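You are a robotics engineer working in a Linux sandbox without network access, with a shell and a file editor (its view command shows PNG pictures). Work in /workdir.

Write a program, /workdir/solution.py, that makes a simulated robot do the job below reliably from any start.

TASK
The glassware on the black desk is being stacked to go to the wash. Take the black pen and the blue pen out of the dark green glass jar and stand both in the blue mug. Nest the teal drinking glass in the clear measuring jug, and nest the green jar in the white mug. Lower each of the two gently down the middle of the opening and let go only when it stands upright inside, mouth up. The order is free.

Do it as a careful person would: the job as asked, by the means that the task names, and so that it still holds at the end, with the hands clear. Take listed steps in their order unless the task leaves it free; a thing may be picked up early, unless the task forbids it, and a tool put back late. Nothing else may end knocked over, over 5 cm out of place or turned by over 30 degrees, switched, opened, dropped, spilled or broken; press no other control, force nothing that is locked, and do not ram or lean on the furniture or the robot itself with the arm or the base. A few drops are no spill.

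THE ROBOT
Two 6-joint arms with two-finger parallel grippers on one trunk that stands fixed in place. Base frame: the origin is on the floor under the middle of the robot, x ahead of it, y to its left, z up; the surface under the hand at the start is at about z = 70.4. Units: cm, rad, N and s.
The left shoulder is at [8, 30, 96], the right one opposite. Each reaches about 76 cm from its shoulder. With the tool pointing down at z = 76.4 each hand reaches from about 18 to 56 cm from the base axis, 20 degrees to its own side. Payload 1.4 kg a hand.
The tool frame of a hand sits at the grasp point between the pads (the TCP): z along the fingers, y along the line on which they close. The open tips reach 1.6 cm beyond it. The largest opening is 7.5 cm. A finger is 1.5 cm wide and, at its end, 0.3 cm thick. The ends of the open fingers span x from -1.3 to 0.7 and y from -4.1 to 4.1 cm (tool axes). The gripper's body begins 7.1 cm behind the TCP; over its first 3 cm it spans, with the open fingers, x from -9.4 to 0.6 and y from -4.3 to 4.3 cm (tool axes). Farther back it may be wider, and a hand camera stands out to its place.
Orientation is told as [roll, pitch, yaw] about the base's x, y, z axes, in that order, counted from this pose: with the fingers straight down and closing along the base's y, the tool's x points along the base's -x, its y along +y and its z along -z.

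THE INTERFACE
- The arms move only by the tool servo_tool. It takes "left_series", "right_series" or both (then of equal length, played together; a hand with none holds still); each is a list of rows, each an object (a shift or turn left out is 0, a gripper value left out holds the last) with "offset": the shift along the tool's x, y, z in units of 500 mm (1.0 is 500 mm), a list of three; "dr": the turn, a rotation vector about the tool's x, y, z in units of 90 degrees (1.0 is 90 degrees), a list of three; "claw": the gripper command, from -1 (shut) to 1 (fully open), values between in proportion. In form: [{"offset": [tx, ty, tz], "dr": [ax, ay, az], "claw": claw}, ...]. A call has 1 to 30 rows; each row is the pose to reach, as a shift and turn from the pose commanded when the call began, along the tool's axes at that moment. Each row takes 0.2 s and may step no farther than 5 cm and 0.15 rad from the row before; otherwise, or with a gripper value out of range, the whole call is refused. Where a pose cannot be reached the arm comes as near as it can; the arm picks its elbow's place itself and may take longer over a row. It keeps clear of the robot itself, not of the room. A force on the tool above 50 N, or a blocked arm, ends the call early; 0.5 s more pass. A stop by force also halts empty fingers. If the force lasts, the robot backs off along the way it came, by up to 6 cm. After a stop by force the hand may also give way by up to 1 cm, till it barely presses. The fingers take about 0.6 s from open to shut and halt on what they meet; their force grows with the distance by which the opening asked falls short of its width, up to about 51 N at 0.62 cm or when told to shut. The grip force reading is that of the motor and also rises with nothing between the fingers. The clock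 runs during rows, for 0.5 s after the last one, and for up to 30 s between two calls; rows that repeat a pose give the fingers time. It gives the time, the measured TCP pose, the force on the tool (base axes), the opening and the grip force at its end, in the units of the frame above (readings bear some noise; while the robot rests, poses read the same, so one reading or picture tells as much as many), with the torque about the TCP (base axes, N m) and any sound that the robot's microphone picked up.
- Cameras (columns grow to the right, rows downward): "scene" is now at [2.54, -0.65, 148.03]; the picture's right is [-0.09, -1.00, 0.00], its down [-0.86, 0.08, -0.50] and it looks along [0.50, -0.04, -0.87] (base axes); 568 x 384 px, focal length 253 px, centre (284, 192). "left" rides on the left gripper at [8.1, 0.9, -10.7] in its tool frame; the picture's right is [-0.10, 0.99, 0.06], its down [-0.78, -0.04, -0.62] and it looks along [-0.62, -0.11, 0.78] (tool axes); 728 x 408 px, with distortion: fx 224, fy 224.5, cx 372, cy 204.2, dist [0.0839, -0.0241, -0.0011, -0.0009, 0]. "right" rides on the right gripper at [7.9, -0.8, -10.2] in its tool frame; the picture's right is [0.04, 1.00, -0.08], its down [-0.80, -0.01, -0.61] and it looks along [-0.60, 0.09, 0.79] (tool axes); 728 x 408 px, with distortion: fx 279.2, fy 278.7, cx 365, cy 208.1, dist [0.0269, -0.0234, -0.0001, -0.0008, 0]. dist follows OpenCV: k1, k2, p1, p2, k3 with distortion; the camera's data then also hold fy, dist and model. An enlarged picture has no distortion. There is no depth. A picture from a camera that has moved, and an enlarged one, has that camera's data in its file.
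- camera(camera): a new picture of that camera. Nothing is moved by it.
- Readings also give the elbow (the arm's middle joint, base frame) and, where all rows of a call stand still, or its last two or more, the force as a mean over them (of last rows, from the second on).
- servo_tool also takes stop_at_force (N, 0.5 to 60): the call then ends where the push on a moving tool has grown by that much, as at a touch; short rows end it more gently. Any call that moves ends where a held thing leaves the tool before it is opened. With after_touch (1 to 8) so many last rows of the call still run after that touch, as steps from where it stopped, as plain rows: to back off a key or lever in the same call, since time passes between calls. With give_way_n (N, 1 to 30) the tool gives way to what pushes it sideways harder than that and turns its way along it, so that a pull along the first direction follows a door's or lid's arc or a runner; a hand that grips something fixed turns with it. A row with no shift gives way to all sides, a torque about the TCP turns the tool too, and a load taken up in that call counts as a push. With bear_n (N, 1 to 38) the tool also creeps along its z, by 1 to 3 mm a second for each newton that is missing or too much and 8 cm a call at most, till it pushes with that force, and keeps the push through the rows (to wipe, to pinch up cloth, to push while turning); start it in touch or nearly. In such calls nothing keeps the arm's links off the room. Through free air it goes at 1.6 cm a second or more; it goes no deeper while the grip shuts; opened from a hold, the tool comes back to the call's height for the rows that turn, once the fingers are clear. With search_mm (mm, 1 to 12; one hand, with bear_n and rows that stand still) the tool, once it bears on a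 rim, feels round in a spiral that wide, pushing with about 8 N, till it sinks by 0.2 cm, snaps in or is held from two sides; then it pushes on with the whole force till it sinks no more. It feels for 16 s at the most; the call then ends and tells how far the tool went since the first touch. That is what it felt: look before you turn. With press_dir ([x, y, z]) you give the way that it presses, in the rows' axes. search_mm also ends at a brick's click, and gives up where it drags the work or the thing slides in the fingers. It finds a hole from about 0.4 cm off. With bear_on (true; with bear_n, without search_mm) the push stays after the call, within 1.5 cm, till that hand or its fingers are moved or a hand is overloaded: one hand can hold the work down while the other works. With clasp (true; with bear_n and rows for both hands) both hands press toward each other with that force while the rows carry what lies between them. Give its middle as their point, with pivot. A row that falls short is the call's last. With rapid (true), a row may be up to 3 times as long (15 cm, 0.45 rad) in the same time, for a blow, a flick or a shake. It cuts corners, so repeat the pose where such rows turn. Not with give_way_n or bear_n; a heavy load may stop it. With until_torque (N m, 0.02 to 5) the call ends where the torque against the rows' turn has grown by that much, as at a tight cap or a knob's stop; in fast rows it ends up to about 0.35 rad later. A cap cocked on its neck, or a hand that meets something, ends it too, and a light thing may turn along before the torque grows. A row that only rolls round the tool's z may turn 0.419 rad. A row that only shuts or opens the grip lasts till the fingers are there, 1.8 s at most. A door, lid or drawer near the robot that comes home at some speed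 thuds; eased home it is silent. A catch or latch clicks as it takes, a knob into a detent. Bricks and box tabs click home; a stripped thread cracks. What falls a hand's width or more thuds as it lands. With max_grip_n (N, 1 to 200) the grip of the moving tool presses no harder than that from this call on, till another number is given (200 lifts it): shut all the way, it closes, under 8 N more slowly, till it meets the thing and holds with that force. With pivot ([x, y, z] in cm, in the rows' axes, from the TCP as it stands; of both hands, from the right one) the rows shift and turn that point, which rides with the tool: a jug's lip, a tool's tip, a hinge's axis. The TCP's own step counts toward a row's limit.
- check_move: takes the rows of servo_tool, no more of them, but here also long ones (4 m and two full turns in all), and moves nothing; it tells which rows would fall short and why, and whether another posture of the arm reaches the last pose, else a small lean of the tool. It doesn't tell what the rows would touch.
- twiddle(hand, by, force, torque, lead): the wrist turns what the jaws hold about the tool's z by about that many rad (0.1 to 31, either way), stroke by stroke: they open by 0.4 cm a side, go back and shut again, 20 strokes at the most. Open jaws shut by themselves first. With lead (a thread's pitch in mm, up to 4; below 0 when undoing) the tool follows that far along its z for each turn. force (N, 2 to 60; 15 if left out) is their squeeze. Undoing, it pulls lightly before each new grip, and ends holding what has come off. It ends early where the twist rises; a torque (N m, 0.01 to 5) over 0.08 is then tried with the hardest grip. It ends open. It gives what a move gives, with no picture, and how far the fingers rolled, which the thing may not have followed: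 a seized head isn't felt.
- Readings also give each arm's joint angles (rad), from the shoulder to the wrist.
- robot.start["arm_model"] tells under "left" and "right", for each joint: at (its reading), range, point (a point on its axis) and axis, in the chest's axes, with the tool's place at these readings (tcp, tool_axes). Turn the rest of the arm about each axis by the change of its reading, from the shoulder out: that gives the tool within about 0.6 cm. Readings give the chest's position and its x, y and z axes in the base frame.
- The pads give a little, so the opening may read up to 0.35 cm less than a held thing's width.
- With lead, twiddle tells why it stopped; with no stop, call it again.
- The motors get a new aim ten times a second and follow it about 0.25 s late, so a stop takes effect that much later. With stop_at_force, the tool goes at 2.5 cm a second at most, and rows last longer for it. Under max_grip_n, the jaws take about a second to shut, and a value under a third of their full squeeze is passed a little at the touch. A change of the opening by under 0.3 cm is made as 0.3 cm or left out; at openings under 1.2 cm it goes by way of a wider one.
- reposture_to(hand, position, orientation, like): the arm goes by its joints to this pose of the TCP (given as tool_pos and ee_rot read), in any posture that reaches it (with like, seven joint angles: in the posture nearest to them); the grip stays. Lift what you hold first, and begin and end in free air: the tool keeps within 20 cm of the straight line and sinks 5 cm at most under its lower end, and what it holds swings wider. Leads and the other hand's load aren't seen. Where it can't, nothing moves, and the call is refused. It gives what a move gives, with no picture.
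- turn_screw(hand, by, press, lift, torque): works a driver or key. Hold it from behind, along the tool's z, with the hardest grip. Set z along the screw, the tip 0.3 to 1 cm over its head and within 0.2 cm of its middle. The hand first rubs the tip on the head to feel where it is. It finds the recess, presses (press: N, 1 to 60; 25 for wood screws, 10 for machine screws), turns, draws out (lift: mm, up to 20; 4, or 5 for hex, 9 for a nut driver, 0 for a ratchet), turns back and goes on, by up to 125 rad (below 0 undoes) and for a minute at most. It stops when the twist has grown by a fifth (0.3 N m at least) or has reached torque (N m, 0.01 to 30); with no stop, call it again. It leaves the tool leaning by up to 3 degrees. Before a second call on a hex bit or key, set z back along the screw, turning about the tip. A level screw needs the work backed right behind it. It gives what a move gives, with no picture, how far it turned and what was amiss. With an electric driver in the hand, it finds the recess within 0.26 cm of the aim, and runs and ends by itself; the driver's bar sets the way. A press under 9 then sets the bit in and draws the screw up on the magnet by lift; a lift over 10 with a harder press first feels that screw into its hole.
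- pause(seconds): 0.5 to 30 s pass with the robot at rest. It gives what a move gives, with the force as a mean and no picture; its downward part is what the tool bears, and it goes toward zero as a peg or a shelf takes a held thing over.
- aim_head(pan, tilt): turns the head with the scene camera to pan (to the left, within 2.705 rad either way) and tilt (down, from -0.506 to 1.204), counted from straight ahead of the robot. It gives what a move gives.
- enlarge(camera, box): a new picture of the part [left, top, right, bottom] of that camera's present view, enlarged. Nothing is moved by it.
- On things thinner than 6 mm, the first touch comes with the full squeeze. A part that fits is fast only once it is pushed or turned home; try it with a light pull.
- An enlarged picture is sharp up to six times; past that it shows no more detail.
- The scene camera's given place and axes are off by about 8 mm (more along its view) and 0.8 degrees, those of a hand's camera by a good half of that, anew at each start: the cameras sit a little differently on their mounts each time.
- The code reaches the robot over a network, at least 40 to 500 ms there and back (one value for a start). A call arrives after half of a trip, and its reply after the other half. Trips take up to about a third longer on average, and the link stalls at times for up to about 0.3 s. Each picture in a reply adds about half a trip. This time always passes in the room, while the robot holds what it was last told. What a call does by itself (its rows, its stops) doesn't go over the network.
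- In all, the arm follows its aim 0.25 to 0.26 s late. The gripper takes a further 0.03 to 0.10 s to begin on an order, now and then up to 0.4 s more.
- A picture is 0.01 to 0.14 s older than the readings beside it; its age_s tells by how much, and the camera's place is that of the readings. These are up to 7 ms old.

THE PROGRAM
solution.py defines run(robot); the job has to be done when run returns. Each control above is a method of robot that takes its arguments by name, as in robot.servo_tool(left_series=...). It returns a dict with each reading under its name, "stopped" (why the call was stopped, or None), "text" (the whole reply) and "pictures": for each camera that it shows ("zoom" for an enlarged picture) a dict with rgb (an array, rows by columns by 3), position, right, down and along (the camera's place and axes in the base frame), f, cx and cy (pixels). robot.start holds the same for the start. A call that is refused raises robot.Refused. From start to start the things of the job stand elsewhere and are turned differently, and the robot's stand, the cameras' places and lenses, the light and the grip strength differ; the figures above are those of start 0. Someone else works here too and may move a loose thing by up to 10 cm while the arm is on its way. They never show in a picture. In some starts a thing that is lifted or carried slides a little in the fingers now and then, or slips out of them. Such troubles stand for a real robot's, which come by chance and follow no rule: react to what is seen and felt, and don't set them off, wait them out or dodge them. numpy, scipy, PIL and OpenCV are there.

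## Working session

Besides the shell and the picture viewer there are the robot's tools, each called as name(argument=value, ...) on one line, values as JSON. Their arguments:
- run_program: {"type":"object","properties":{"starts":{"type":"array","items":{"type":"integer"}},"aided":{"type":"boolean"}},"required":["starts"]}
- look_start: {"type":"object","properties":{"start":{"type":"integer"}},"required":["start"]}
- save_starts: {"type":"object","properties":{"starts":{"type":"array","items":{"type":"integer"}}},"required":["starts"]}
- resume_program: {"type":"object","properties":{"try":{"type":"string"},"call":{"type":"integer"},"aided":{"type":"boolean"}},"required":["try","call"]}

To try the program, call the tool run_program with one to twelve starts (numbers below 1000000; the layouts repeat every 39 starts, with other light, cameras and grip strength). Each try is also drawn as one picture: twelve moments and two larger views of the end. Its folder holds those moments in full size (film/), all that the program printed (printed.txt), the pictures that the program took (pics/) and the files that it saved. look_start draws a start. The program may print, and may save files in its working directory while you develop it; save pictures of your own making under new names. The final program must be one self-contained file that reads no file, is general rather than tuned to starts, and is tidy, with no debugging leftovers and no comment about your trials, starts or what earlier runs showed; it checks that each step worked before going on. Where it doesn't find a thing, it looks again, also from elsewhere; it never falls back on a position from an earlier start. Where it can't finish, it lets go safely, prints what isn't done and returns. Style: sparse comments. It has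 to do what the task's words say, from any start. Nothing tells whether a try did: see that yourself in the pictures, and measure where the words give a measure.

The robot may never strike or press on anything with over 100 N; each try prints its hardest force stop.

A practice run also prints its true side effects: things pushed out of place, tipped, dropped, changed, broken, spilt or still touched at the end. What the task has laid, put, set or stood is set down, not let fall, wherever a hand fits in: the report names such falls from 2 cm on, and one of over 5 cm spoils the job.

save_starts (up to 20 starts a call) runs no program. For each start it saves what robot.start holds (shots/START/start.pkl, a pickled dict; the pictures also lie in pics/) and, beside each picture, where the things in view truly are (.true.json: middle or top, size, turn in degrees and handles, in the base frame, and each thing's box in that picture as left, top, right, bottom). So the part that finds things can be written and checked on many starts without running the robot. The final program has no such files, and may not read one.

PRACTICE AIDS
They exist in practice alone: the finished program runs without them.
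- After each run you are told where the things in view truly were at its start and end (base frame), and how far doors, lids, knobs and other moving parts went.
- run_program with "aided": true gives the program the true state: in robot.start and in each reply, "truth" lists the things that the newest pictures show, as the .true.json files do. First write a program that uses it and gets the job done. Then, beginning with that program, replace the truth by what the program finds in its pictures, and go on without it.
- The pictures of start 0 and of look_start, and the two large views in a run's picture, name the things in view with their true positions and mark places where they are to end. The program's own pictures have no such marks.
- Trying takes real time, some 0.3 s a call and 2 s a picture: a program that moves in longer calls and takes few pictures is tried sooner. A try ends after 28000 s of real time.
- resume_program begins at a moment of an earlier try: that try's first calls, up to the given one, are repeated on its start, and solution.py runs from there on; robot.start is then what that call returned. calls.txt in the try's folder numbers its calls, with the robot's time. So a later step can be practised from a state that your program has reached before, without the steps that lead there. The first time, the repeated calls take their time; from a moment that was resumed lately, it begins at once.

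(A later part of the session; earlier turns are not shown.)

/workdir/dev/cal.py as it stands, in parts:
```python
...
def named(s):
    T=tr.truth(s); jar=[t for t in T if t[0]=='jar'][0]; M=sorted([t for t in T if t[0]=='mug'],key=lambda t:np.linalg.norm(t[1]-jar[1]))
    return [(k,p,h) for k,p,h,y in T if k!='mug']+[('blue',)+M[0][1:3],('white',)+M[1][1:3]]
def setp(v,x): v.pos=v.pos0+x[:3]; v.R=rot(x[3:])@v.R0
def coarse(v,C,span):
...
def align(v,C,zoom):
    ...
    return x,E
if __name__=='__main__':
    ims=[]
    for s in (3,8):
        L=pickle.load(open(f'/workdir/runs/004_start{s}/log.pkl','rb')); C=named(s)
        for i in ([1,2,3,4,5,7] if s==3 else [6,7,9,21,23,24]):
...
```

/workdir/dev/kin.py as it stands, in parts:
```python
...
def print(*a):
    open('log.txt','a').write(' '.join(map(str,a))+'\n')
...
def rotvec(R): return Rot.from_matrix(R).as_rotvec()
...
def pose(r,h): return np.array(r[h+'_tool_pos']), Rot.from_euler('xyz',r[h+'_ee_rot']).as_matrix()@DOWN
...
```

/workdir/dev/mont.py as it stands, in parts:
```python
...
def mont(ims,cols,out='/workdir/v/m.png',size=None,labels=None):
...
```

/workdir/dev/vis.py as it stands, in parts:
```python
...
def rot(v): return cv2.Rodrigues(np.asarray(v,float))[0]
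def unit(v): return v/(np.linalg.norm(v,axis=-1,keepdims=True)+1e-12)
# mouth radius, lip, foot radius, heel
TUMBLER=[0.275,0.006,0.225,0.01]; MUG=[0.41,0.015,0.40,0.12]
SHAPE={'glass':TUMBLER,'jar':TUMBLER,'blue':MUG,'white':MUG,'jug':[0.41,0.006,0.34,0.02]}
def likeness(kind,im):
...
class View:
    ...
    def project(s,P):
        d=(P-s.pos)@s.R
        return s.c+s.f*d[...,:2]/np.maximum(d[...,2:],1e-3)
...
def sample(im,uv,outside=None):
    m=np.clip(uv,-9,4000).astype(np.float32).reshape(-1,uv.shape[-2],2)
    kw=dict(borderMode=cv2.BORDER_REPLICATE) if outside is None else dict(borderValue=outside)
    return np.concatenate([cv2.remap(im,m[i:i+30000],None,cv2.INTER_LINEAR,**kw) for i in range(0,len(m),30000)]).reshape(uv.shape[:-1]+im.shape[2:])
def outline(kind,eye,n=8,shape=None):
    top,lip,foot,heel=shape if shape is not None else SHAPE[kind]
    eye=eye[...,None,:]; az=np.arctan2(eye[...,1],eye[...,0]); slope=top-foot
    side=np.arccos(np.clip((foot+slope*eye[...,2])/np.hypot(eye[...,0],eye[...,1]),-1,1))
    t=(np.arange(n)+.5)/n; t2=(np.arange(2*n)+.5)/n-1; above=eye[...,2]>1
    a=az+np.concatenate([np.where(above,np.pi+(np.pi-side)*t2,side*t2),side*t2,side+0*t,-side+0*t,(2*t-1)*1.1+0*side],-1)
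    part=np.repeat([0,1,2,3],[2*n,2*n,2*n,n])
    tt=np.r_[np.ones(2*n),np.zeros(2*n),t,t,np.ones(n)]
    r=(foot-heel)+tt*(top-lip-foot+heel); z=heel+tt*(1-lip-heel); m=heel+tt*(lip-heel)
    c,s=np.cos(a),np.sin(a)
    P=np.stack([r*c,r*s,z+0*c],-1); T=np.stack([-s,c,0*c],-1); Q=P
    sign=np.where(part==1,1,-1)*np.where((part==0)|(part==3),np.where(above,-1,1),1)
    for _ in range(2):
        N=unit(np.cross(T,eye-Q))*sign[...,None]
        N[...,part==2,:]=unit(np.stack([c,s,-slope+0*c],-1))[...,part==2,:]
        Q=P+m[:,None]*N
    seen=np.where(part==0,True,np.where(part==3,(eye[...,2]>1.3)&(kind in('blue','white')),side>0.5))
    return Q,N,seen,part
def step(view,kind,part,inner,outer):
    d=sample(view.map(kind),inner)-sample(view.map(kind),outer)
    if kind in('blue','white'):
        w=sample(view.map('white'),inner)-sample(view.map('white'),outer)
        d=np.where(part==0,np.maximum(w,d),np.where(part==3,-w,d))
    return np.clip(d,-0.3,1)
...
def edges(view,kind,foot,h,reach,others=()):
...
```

View /workdir/v/m.png

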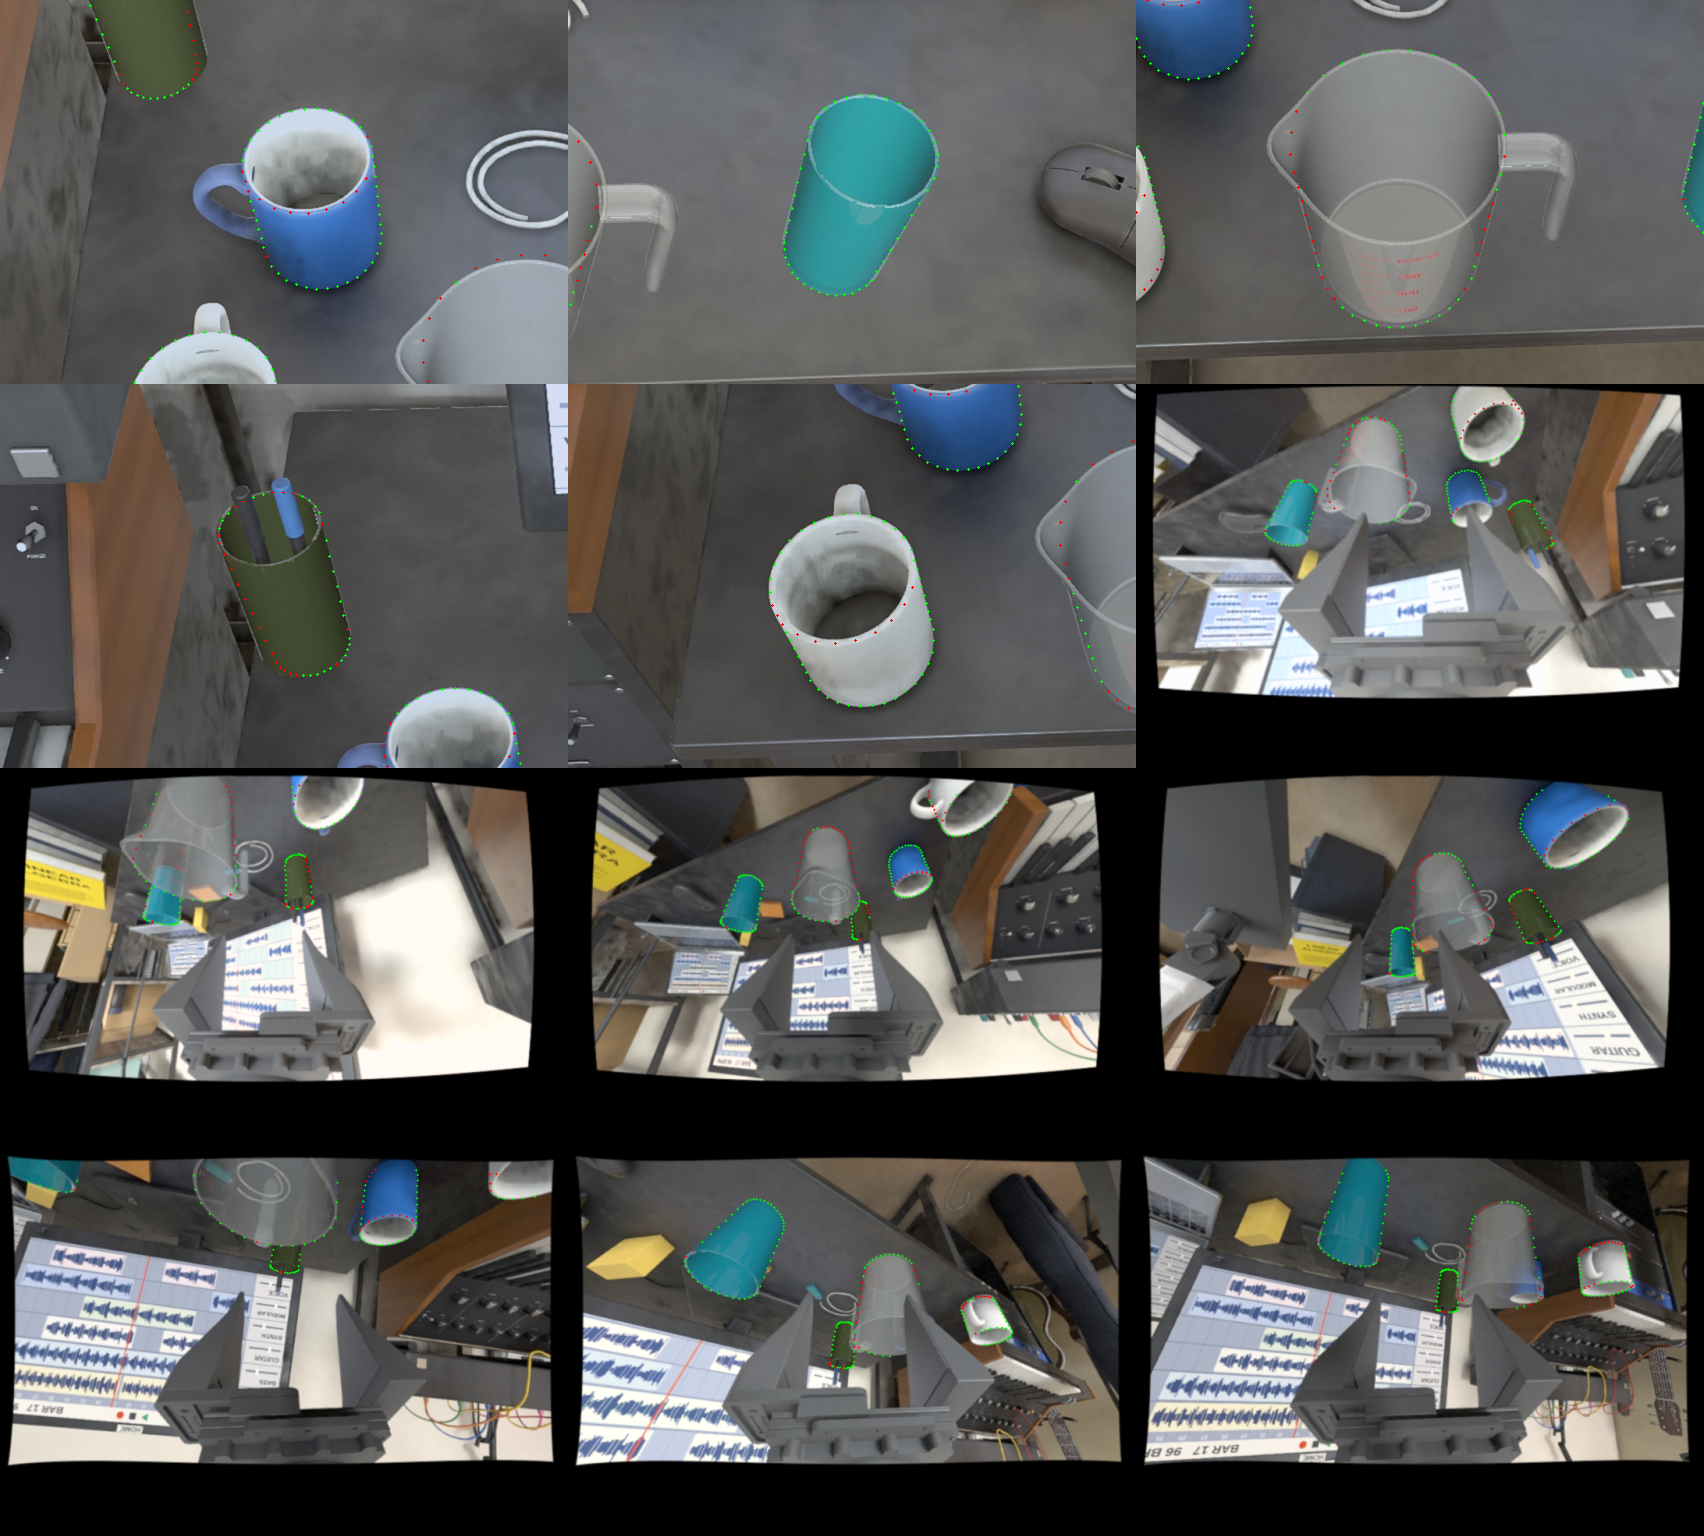

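```bash
cd /workdir/dev; cat > cal2.py <<'E'
from cal import *; import vis
from scipy.sparse import lil_matrix
D=[]
for s in (3,8):
    L=pickle.load(open(f'/workdir/runs/004_start{s}/log.pkl','rb')); C=named(s)
    V=[View(p) for p in L[1:]]; X=[np.r_[0,0,0,coarse(V[0],C,.015)[3:]]]+[align(v,C,False)[0] for v in V[5:]]
    D.append((V,C,np.array(X)))
x=np.concatenate([TUMBLER,MUG,SHAPE['jug'],[0,0]]+[np.r_[np.zeros(15),X.ravel()] for V,C,X in D]); n1=(len(x)-14)//2
def unpack(x):
    TUMBLER[:]=x[:4]; MUG[:]=x[4:8]; SHAPE['jug'][:]=x[8:12]; out=[]
    for i,(V,C,X) in enumerate(D):
        o=14+i*n1; y=x[o:o+n1]; C2=[(k,f+[y[3*j],y[3*j+1],0],h+y[3*j+2]) for j,(k,f,h) in enumerate(C)]
        for j,v in enumerate(V):
            m=max(0,j-4); setp(v,y[15+6*m:21+6*m]); out.append((v,C2,o,o+15+6*m,j<5))
    return out
for reach in (14,8,5,3):
    EE=[[edges(v,k,f,h,reach if zoom else 3,[c for c in C if c[0]!=k]) for k,f,h in C] for v,C,_,_,zoom in unpack(x)]
    def res(x,sp=None):
        R=[];n=0
        for (v,C,o,ov,zoom),E in zip(unpack(x),EE):
            for j,((k,f,h),e) in enumerate(zip(C,E)):
                if not e['good'].any(): continue
                Q=outline(k,(v.pos-f)/h)[0]
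                r=((np.sum((v.project(f+h*Q)-e['uv'])*e['n'],1)+x[12+(k=='white')])*e['w'])[e['good']]*(.6 if zoom else 1); R.append(r)
                if sp is not None: sp[n:n+len(r),np.r_[0:14,o+3*j:o+3*j+3,ov:ov+6]]=1; n+=len(r)
        for i in range(2):
            R.append(x[14+i*n1:29+i*n1]/np.tile([.03,.03,.01],5))
            if sp is not None: sp[np.arange(n,n+15),np.arange(14+i*n1,29+i*n1)]=1; n+=15
        return np.concatenate(R)
    sp=lil_matrix((len(res(x)),len(x))); res(x,sp)
    from scipy.optimize._numdiff import approx_derivative
    for it in range(5):
        r=res(x); J=approx_derivative(res,x,sparsity=sp,method='2-point',abs_step=1e-5).toarray(); w=1/(1+(r/(reach/5))**2); w[-30:]=1
        x=x-np.linalg.solve(J.T@(J*w[:,None])+1e-3*np.eye(len(x)),J.T@(w*r))
    print(np.round(x[:14],4).tolist(),np.median(abs(res(x))))
print([c[0] for c in D[0][1]],x[14:29],x[14+n1:29+n1])
out=[dict(cam=v.raw['cam'],read=v.raw['read'],pos0=v.pos0,R0=v.R0,pos=v.pos,R=v.R,s=o) for v,C,o,_,z in unpack(x)]
pickle.dump(out,open('poses.pkl','wb'))
E
time python3 cal2.py; cat > err.py <<'E'
import pickle,numpy as np; from kin import pose,rotvec,ik,rot
np.set_printoptions(precision=2,suppress=True,linewidth=170,floatmode='fixed',sign=' ')
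P=pickle.load(open('poses.pkl','rb'))
for p in P[4:5]+P[37:]:
    if p['cam']=='scene': print('scene',p['pos']-p['pos0'],np.degrees(rotvec(p['R']@p['R0'].T))); continue
    t,R=pose(p['read'],p['cam']); dR=p['R']@p['R0'].T; t2=p['pos']+dR@(t-p['pos0'])
    print(p['cam'][0],ik(p['cam'],t,R)[0],'dT',t2-t,'tool',R.T@(t2-t),'rot',np.degrees(R.T@rotvec(dR)))
E
python3 err.py
```

```text
[0.2757, 0.0105, 0.2432, 0.0255, 0.4092, -0.0262, 0.4026, 0.0963, 0.4095, -0.0076, 0.3239, -0.0003, 0.1208, 0.4896] 0.3893079326266228
[0.2768, 0.0118, 0.2456, 0.0253, 0.409, -0.0277, 0.4027, 0.0927, 0.4105, -0.0053, 0.3113, -0.0253, 0.1147, 0.4806] 0.377053633347618
[0.2781, 0.0109, 0.2452, 0.0249, 0.4091, -0.0295, 0.4021, 0.092, 0.4106, -0.0061, 0.3065, -0.0261, 0.1384, 0.4825] 0.3448173742873739
[0.2795, 0.0122, 0.2434, 0.0214, 0.4089, -0.0306, 0.4008, 0.0928, 0.4107, -0.0055, 0.3077, -0.0089, 0.1961, 0.517] 0.30300365081221353
['glass', 'jug', 'jar', 'blue', 'white'] [-0.02  0.01 -0.    0.01  0.02  0.01 -0.03  0.01  0.01  0.04 -0.01 -0.    0.01 -0.03 -0.01] [ 0.   -0.04 -0.   -0.03  0.01 -0.01  0.01  0.02 -0.01  0.    0.01  0.01  0.02 -0.01  0.  ]
scene [-0.86  0.29  0.37] [-0.02 -0.81 -0.15]
scene [-1.74 -0.13  1.43] [-0.17 -0.35 -0.34]
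l [-0.42  0.35  1.18  0.95 -0.15  0.19] dT [-1.13  0.77 -0.11] tool [ 1.13 -0.09 -0.76] rot [-0.61  0.21 -1.02]
l [-0.84  0.38  0.95  1.42  0.26 -0.56] dT [-1.23 -0.01 -0.09] tool [ 1.11 -0.28 -0.46] rot [-1.07 -0.64 -0.74]
l [-0.70  0.21  1.42  1.28  0.09 -0.34] dT [-1.18  0.15  0.20] tool [ 1.08 -0.25 -0.48] rot [-1.16 -0.52 -0.85]
l [-0.80  0.23  1.39  1.12 -0.08  0.20] dT [-0.92  1.14 -0.05] tool [ 1.36 -0.18 -0.52] rot [-1.34  0.22 -0.88]
l [-0.55  0.33  1.25  1.45  0.06 -0.57] dT [-0.99 -0.27  0.48] tool [ 0.94 -0.24 -0.59] rot [-0.73 -0.78 -1.08]
l [-0.72  0.26  1.37  1.13  0.01 -0.01] dT [-0.90  0.75  0.06] tool [ 1.06 -0.01 -0.49] rot [-1.08  0.41 -1.00]
l [-0.62  0.45  1.04  1.04 -0.10  0.15] dT [-1.25  0.66 -0.15] tool [ 1.18 -0.43 -0.66] rot [-0.90  0.21 -0.61]
l [-0.63  0.39  1.20  1.12  0.08 -0.19] dT [-1.19  0.49  0.07] tool [ 1.14 -0.04 -0.60] rot [-0.78 -0.33 -0.92]
l [-0.72  0.13  1.43  1.03 -0.15  0.25] dT [-1.07  1.20 -0.32] tool [ 1.51 -0.29 -0.58] rot [-1.17  0.14 -0.70]
l [-0.60  0.29  1.31  1.48  0.24 -1.30] dT [-0.80 -0.76  0.25] tool [ 1.01 -0.05 -0.52] rot [ 0.22 -1.44 -1.00]
l [-0.64  0.20  1.48  1.01  0.44 -0.72] dT [-1.18 -0.32 -0.14] tool [ 1.08 -0.11 -0.58] rot [-0.67 -0.93 -0.85]
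l [-0.77  0.51  0.85  1.23  0.14 -0.23] dT [-1.28  0.42 -0.22] tool [ 1.23 -0.24 -0.53] rot [-1.27 -0.49 -0.77]
l [-0.53  0.40  1.21  1.13  0.13 -0.28] dT [-1.31  0.12  0.09] tool [ 1.15 -0.17 -0.61] rot [-0.69 -0.68 -0.74]
l [-0.67  0.40  1.11  1.13  0.21 -0.37] dT [-1.25  0.16 -0.07] tool [ 1.11 -0.16 -0.58] rot [-0.83 -0.45 -0.84]
r [ 0.08 -0.17  1.84  1.19  0.31 -0.80] dT [ 0.02 -0.17 -0.30] tool [ 0.24 -0.12  0.22] rot [ 1.58  2.83 -6.35]
r [ 0.82  0.42  1.17  0.99 -0.51  0.66] dT [-0.58 -0.06 -0.25] tool [ 0.60 -0.05 -0.21] rot [ 2.66 -1.84 -8.06]
r [ 0.71  0.48  0.93  1.44  0.02 -0.09] dT [-0.19  0.07 -0.33] tool [ 0.18  0.19  0.29] rot [ 3.64  1.51 -7.75]
r [ 0.44  0.08  1.60  1.18 -0.00  0.02] dT [-0.02 -0.29 -0.23] tool [ 0.19 -0.25  0.18] rot [ 3.06  0.90 -7.64]
r [ 0.29 -0.33  1.98  0.83  0.00 -0.01] dT [ 0.19 -0.30 -0.43] tool [ 0.19 -0.34  0.40] rot [ 1.87  1.02 -7.57]
r [ 0.70  0.23  1.27  1.31 -0.34  0.79] dT [-0.33 -0.24 -0.13] tool [ 0.32 -0.28 -0.02] rot [ 2.72 -2.11 -7.66]
r [ 0.01 -0.05  1.67  0.99  0.50 -0.68] dT [-0.01  0.07 -0.47] tool [ 0.28  0.05  0.39] rot [ 0.89  2.68 -6.67]
r [ 0.68  0.51  1.00  1.41 -0.18  0.70] dT [-0.23 -0.24 -0.29] tool [ 0.29 -0.26  0.21] rot [ 3.19 -1.75 -7.51]
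r [ 0.05  0.03  1.74  0.95  0.56 -0.86] dT [ 0.12  0.14 -0.53] tool [ 0.20 -0.04  0.53] rot [ 0.40  3.01 -6.70]
r [ 0.03  0.43  1.18  1.07  0.35 -0.60] dT [-0.01  0.44 -0.40] tool [-0.02  0.35  0.49] rot [ 1.14  2.17 -7.02]
r [ 0.60 -0.07  1.78  0.98 -0.22  0.43] dT [-0.16 -0.44 -0.28] tool [ 0.32 -0.42  0.14] rot [ 2.96 -0.78 -7.62]
r [ 0.52  0.43  1.25  0.78  0.42 -0.48] dT [-0.16  0.38 -0.65] tool [ 0.26  0.30  0.66] rot [ 1.60  3.11 -7.10]
r [ 0.85  0.15  1.52  0.95  0.00  0.00] dT [-0.07 -0.27 -0.66] tool [ 0.54 -0.13  0.45] rot [ 3.44  1.36 -7.79]
r [ 0.23  0.07  1.63  1.09  0.55 -0.95] dT [ 0.22  0.17 -0.43] tool [ 0.07 -0.16  0.48] rot [ 0.31  3.57 -6.91]
real	0m32.004s
user	0m33.966s
sys	0m0.877s
```

```bash
cd /workdir/dev; python3 - <<'E'
s=open('vis.py').read()
s=s.replace("np.where(part==0,np.maximum(w,d),np.where(part==3,-w,d))","np.where(part==0,np.maximum(w,d),d)")
s=s.replace("    c,s=np.cos(a),np.sin(a)\n","    if kind=='blue': m=np.where(part==3,-0.5*lip,m)\n    c,s=np.cos(a),np.sin(a)\n")
s=s.replace("[0.275,0.006,0.225,0.01]","[0.279,0.008,0.243,0.02]").replace("[0.41,0.015,0.40,0.12]","[0.41,0.015,0.401,0.093]").replace("[0.41,0.006,0.34,0.02]","[0.41,0.006,0.31,0.01]")
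open('vis.py','w').write(s)
E
sed -i 's/(14,8,5,3)/(8,5,3,3)/' cal2.py; python3 cal2.py | tail -3 | head -2; cat > err2.py <<'E'
import pickle,numpy as np; from kin import pose,rotvec,ik,rot
np.set_printoptions(precision=2,suppress=True,linewidth=170,floatmode='fixed',sign=' ')
P=pickle.load(open('poses.pkl','rb'))
def axes(h,t,R):
    q,_=ik(h,t,R); A=rot([0,0,q[0]]); b=np.array([6,30 if h=='left' else -30,96.]); d=lambda s:A@[np.sin(s),0,np.cos(s)]
    sh=b+A@[2,0,0]; el=sh+26.4*d(q[1]); wr=el+25.23*d(q[1]+q[2]-.2405); s=q[1:4].sum(); W=wr+7.4*d(s)
    return np.array([[0,0,1],A[:,1],A[:,1],A[:,1],d(s-np.pi/2),R[:,2]]),np.array([b,sh,el,wr,W,W]),q
for s in sorted({p['s'] for p in P}):
  for h in('left','right'):
    A=[];b=[];A2=[];b2=[];qs=[];AX=[]
    for p in P:
        if p['s']!=s or p['cam']!=h: continue
        t,R=pose(p['read'],h); dR=p['R']@p['R0'].T; t2=p['pos']+dR@(t-p['pos0'])
        ax,pt,q=axes(h,t,R); qs.append(q); AX.append(ax)
        A.append(np.c_[ax.T,R]); b.append(np.degrees(rotvec(dR)))
        A2.append(np.c_[np.cross(ax,t-pt).T*np.pi/180,R,np.eye(3)]); b2.append(t2-t)
    for A,b,pr,sg in((A,b,np.r_[2,2,2,3,3,4,.4,.4,.4],.3),(A2,b2,np.r_[[.5]*6,[.5]*3,[.3]*3],.1)):
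        A=np.vstack(A);b=np.concatenate(b); x=np.linalg.solve(A.T@A+np.diag((sg/pr)**2),A.T@b); r=(b-A@x).reshape(-1,3)
        print(s,h[0],x,'res',r.std(0),abs(r).max().round(2))
E
python3 err2.py
```

```text
[0.28, 0.0336, 0.2433, 0.0016, 0.4194, 0.0221, 0.3971, 0.0555, 0.4117, 0.0116, 0.3107, -0.0067, 0.1607, 0.4354] 0.24216769310759703
[0.2803, 0.0345, 0.2429, -0.0001, 0.4196, 0.0231, 0.3971, 0.0544, 0.4119, 0.0128, 0.311, -0.0069, 0.1547, 0.4248] 0.23936572343684526
14 l [ 0.22 -0.19 -0.19 -0.43  2.84 -1.82 -0.25 -0.05 -0.02] res [ 0.15  0.15  0.13] 0.31
14 l [-0.22 -0.05  0.22  0.42  0.48 -0.04  0.27 -0.51 -0.23  0.09 -0.01 -0.50] res [ 0.09  0.09  0.08] 0.24
14 r [ 0.30  0.33  0.33  0.73  0.46 -0.81  0.06 -0.04 -0.01] res [ 0.24  0.11  0.19] 0.42
14 r [-0.06 -0.29  0.62  1.22  0.20  0.02  0.09  0.26  0.06  0.46 -0.03 -0.28] res [ 0.12  0.11  0.06] 0.22
203 l [-0.00 -0.04 -0.04 -0.10  1.27 -0.86  0.25  0.08 -0.01] res [ 0.20  0.20  0.14] 0.38
203 l [-0.13 -0.08  0.37  0.01  0.15 -0.02  0.89 -0.32 -0.82  0.08  0.17 -0.38] res [ 0.08  0.10  0.11] 0.22
203 r [ 1.23  0.31  0.31  0.69 -3.75 -6.34 -0.13 -0.34 -0.06] res [ 0.45  0.14  0.22] 0.89
203 r [ 1.17  0.42  0.62  0.01 -1.25 -0.03 -0.19 -0.36 -0.24 -0.08 -0.09 -0.18] res [ 0.08  0.11  0.10] 0.29
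```

```bash
cd /workdir/dev; sed -i 's/\[0.279,0.008,0.243,0.02\]/[0.28,0.03,0.243,0.0]/; s/\[0.41,0.015,0.401,0.093\]/[0.42,0.023,0.397,0.055]/; s/\[0.41,0.006,0.31,0.01\]/[0.412,0.012,0.312,0.0]/' vis.py; cat > fv.py <<'E'
from cal import *; from kin import pose
ims=[]
for s,h in((3,'right'),(8,'left')):
    L=[View(p) for p in pickle.load(open(f'/workdir/runs/004_start{s}/log.pkl','rb')) if p['cam']==h]; v=L[0]
    m=np.mean([x.im for x in L],0); g=np.mean([np.minimum(np.hypot(*np.gradient(np.log(x.im.mean(2)+10))),.08) for x in L],0)
    t,R=pose(v.raw['read'],h)
    for im in(np.clip(m[...,::-1]*2,0,255),np.dstack([g*3000]*3)):
        im=cv2.resize(im.astype(np.uint8),None,fx=2,fy=2,interpolation=cv2.INTER_CUBIC)
        for sg in(1,-1):
            for x,y,z in[(.7,0,1.6),(-.8,0,1.6),(.7,0,-4.3),(.7,2.5,-4.3),(-5,0,-2.3)]:
                cv2.circle(im,tuple(((v.project(t+R@[x,sg*(3.75+y),z])+.5)*2).astype(int)),2,(0,0,255),-1)
        ims.append(im[330:760,340:1140])
mont(ims,2)
E
python3 fv.py
```

```text
(no output)
```

View /workdir/v/m.png

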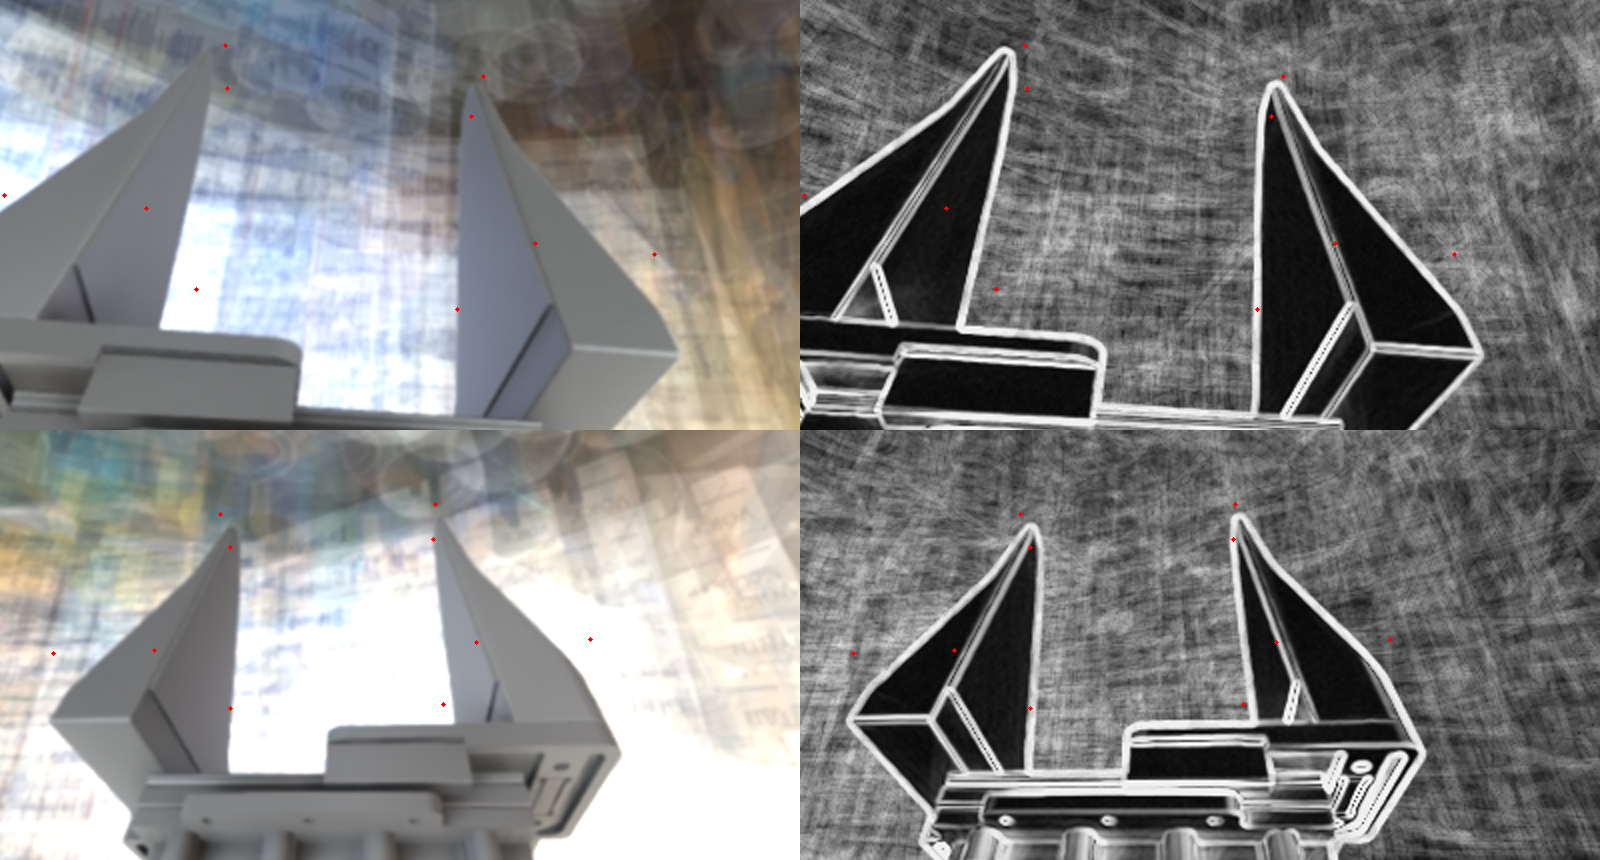

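```bash
cd /workdir/dev; cat > ff.py <<'E'
from cal import *; from kin import pose
from scipy.optimize import minimize
def model(m,side):
    x0,xt,xh,y0,y1,y2,y3,zb,yi,yh=m; P=[];T=[]
    for sg in(1,-1):
        segs=[((xt,yi,1.6),(xh,yh,-2.5),10),((x0,yi,1.6),(xt,yi,1.6),3),((x0,yi,1.6),(x0,y0,1.6),1),((x0,y0,1.6),(x0,y1,-1.3),6),((x0,y1,-1.3),(x0,y2,-4.6),8),((x0,y2,-4.6),(x0,y3,-6),4)]
        if sg==side: segs.append(((x0,0,zb),(x0,y3,zb),8))
        for a,b,n in segs:
            a=(np.array(a)+[0,3.75,0])*[1,sg,1]; b=(np.array(b)+[0,3.75,0])*[1,sg,1]
            P+=[a+(b-a)*(i+.5)/n for i in range(n)]; T+=[unit(b-a)]*n
    return np.array(P),np.array(T)
def prep(vs,h):
    v=vs[0]; t,R=pose(v.raw['read'],h); S=0
    for x in vs:
        gy,gx=np.gradient(np.log(x.im.mean(2)+10)); k=1/(gx*gx+gy*gy+.04**2); S=S+np.dstack([gx*gx*k,gx*gy*k,gy*gy*k])/len(vs)
    v.pos=R.T@(v.pos0-t); v.R=R.T@v.R0; v.im=None; v.raw=None
    return v,[cv2.GaussianBlur(S,(0,0),s).astype(np.float16) for s in(3,1)],-1 if h=='left' else 1
def score(v,S,P,T,D):
    uv=v.project(P+D[:,None]); t=unit(v.project(P+.1*T)-v.project(P)); s=sample(S,uv)
    return (s[...,0]*(t[:,1]**2-t[:,0]**2)-4*s[...,1]*t[:,0]*t[:,1]+s[...,2]*(t[:,0]**2-t[:,1]**2)).mean(1)
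def fit(v,SS,side,m):
    P,T=model(m,side); d=np.zeros(3); g=np.stack(np.meshgrid(*[np.linspace(-1,1,15)]*3),-1).reshape(-1,3)
    for S,sp in((SS[0],1.2),(SS[1],.35),(SS[1],.1)):
        D=d+g*sp; sc=score(v,S.astype(np.float32),P,T,D); d=D[sc.argmax()]
    return d,sc.max()
A=[]
for s in range(39):
    d=pickle.load(open(f'/workdir/shots/{s}/start.pkl','rb'))
    for h in('left','right'): A.append(prep([View(dict(d['pictures'][h],read=d))],h))
for s in(3,8):
    for h in('left','right'): A.append(prep([View(p) for p in pickle.load(open(f'/workdir/runs/004_start{s}/log.pkl','rb')) if p['cam']==h][:4],h))
m=np.array([.5,-.8,-5.2,.3,.8,2.15,2.2,-6.2,0,0]); rng=np.random.default_rng(0)
for it in range(5):
    F=[fit(*a,m) for a in A]; D=np.array([f[0] for f in F]); sc=np.array([f[1] for f in F]); mu=np.median(D,0)
    print(m,mu,D.std(0),np.percentile(sc,[0,10,50]))
    for j in range(len(m)):
        c=[m+np.eye(len(m))[j]*e for e in np.linspace(-1,1,11)*(.5 if j in(1,2) else .2)/(1+it)]; tot=np.zeros(11); M={sd:[model(x,sd) for x in c] for sd in(1,-1)}
        for a,d in zip(A,D):
            S=a[1][1].astype(np.float32); tot+=[score(a[0],S,*x,(d-mu)[None])[0] for x in M[a[2]]]
        m=c[tot.argmax()]
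print(D[-4:],sc[-4:],D[[6,7,16,17]])
E
time python3 ff.py
```

```text
[ 0.5  -0.8  -5.2   0.3   0.8   2.15  2.2  -6.2   0.    0.  ] [ 0.08 -0.01 -0.26] [0.46 0.33 0.58] [0.27 0.34 0.44]
[ 0.46 -0.3  -4.7   0.3   0.8   2.23  2.4  -6.4   0.08  0.2 ] [-0.05  0.02  0.12] [0.41 0.31 0.48] [0.29 0.43 0.52]
[ 0.46 -0.55 -4.55  0.3   0.78  2.23  2.5  -6.3   0.04  0.2 ] [-0.02  0.02  0.06] [0.42 0.31 0.48] [0.3  0.45 0.55]
[ 0.47 -0.72 -4.48  0.3   0.78  2.2   2.47 -6.26  0.04  0.2 ] [-0.01  0.02  0.  ] [0.42 0.31 0.47] [0.31 0.46 0.56]
[ 0.46 -0.79 -4.43  0.3   0.79  2.21  2.47 -6.25  0.05  0.19] [-0.01  0.03  0.01] [0.4  0.31 0.47] [0.32 0.47 0.56]
[[-0.36  0.12  0.09]
 [-0.01 -0.37  0.09]
 [-0.76  0.12  0.76]
 [ 0.14 -0.06  0.29]] [0.61 0.62 0.57 0.58] [[-0.28  0.12  0.  ]
 [ 0.01 -0.34  0.04]
 [-0.72  0.14  0.76]
 [ 0.17 -0.1   0.21]]
real	0m29.762s
user	0m28.737s
sys	0m2.831s
```

```bash
cd /workdir/dev; cat > sv.py <<'E'
from cal import *; import json
def kframe(s):
    for c in ['scene','left','right']:
        try: d=json.load(open(f'/workdir/shots/{s}/pics/000_{c}.true.json'))
        except: continue
        for t in d['things']:
            if 'high b key' in t['name']:
                u=np.array(t['pivot'])-t['centre']; return np.array(t['centre']),np.arctan2(t['axis'][0],-t['axis'][1])
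if __name__=='__main__':
    P=pickle.load(open('poses.pkl','rb')); ims=[]
    s=8; L=pickle.load(open(f'/workdir/runs/004_start{s}/log.pkl','rb'))[1:]; P=P[33:]; K,yaw=kframe(s); A=rot([0,0,yaw]); z=named(s)[0][1][2]; print(K,z); K[2]=z
    def rect(v,f,ar,br,S=11):
        a,b=np.meshgrid(np.arange(ar[0],ar[1],np.sign(ar[1]-ar[0])/S),np.arange(br[0],br[1],-1/S))
        im=sample(v.im,v.project(K+np.stack(f(a,b),-1)@A.T),0); im=(255*np.clip(im[...,::-1]/255,0,1)**.6).astype(np.uint8).copy()
        for i in range(-100,100,5):
            cv2.putText(im,str(i),(int((i-ar[0])*S*np.sign(ar[1]-ar[0])),10),0,.35,(0,255,255)); cv2.putText(im,str(i),(0,(br[0]-i)*S),0,.35,(0,255,255))
            for j in range(-50,100,5): cv2.circle(im,(int((i-ar[0])*S*np.sign(ar[1]-ar[0])),(br[0]-j)*S),1,(0,0,255),-1)
        return im
    v=View(pickle.load(open(f'/workdir/runs/004_start{s}/log.pkl','rb'))[0]); v.pos,v.R=P[0]['pos'],P[0]['R']
    ims.append(rect(v,lambda a,b:(b,a,11.4+0*a),(25,-25),(35,-10)))
    for i in(8,20,22,23,26):
        v=View(L[i]); v.pos,v.R=P[i]['pos'],P[i]['R']; print(A.T@(v.pos-K)); ims.append(rect(v,lambda a,b:(a,-4+0*a,b),(-10,40),(42,-3)))
    mont(ims,3)
    R={}
    for s in range(39):
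        if kframe(s):
            K,yaw=kframe(s); C=named(s); R.setdefault('kz',[]).append([K[2]-C[0][1][2],C[0][1][2],(K[2]-C[0][1][2])/C[0][1][2]*75])
            for k,f,h in C: R.setdefault(k,[]).append((rot([0,0,-yaw])@(f-K))[:2])
    for k,v in R.items(): print(k,np.min(v,0),np.median(v,0),np.max(v,0))
E
python3 sv.py
```

```text
[47.  33.6 88.4] 77.60000000000001
[-22.57 -17.81  31.05]
[-21.83 -33.81  28.05]
[-26.32 -54.77  31.45]
[-29.71 -59.05  28.63]
[-23.74 -38.09  31.67]
kz [ 9.58 68.12 10.35] [10.03 71.48 10.49] [11.18 79.72 10.65]
glass [ -6.61 -67.  ] [ -2.26 -56.26] [  6.16 -47.74]
jug [ -7.6  -50.04] [ -4.41 -39.32] [ -0.95 -34.11]
jar [ 13.77 -34.65] [ 23.5  -16.87] [ 35.31 -10.32]
blue [ -2.84 -27.96] [  9.03 -18.94] [ 18.21 -12.21]
white [ -9.55 -27.36] [ -6.38 -18.  ] [  2.11 -10.35]
```

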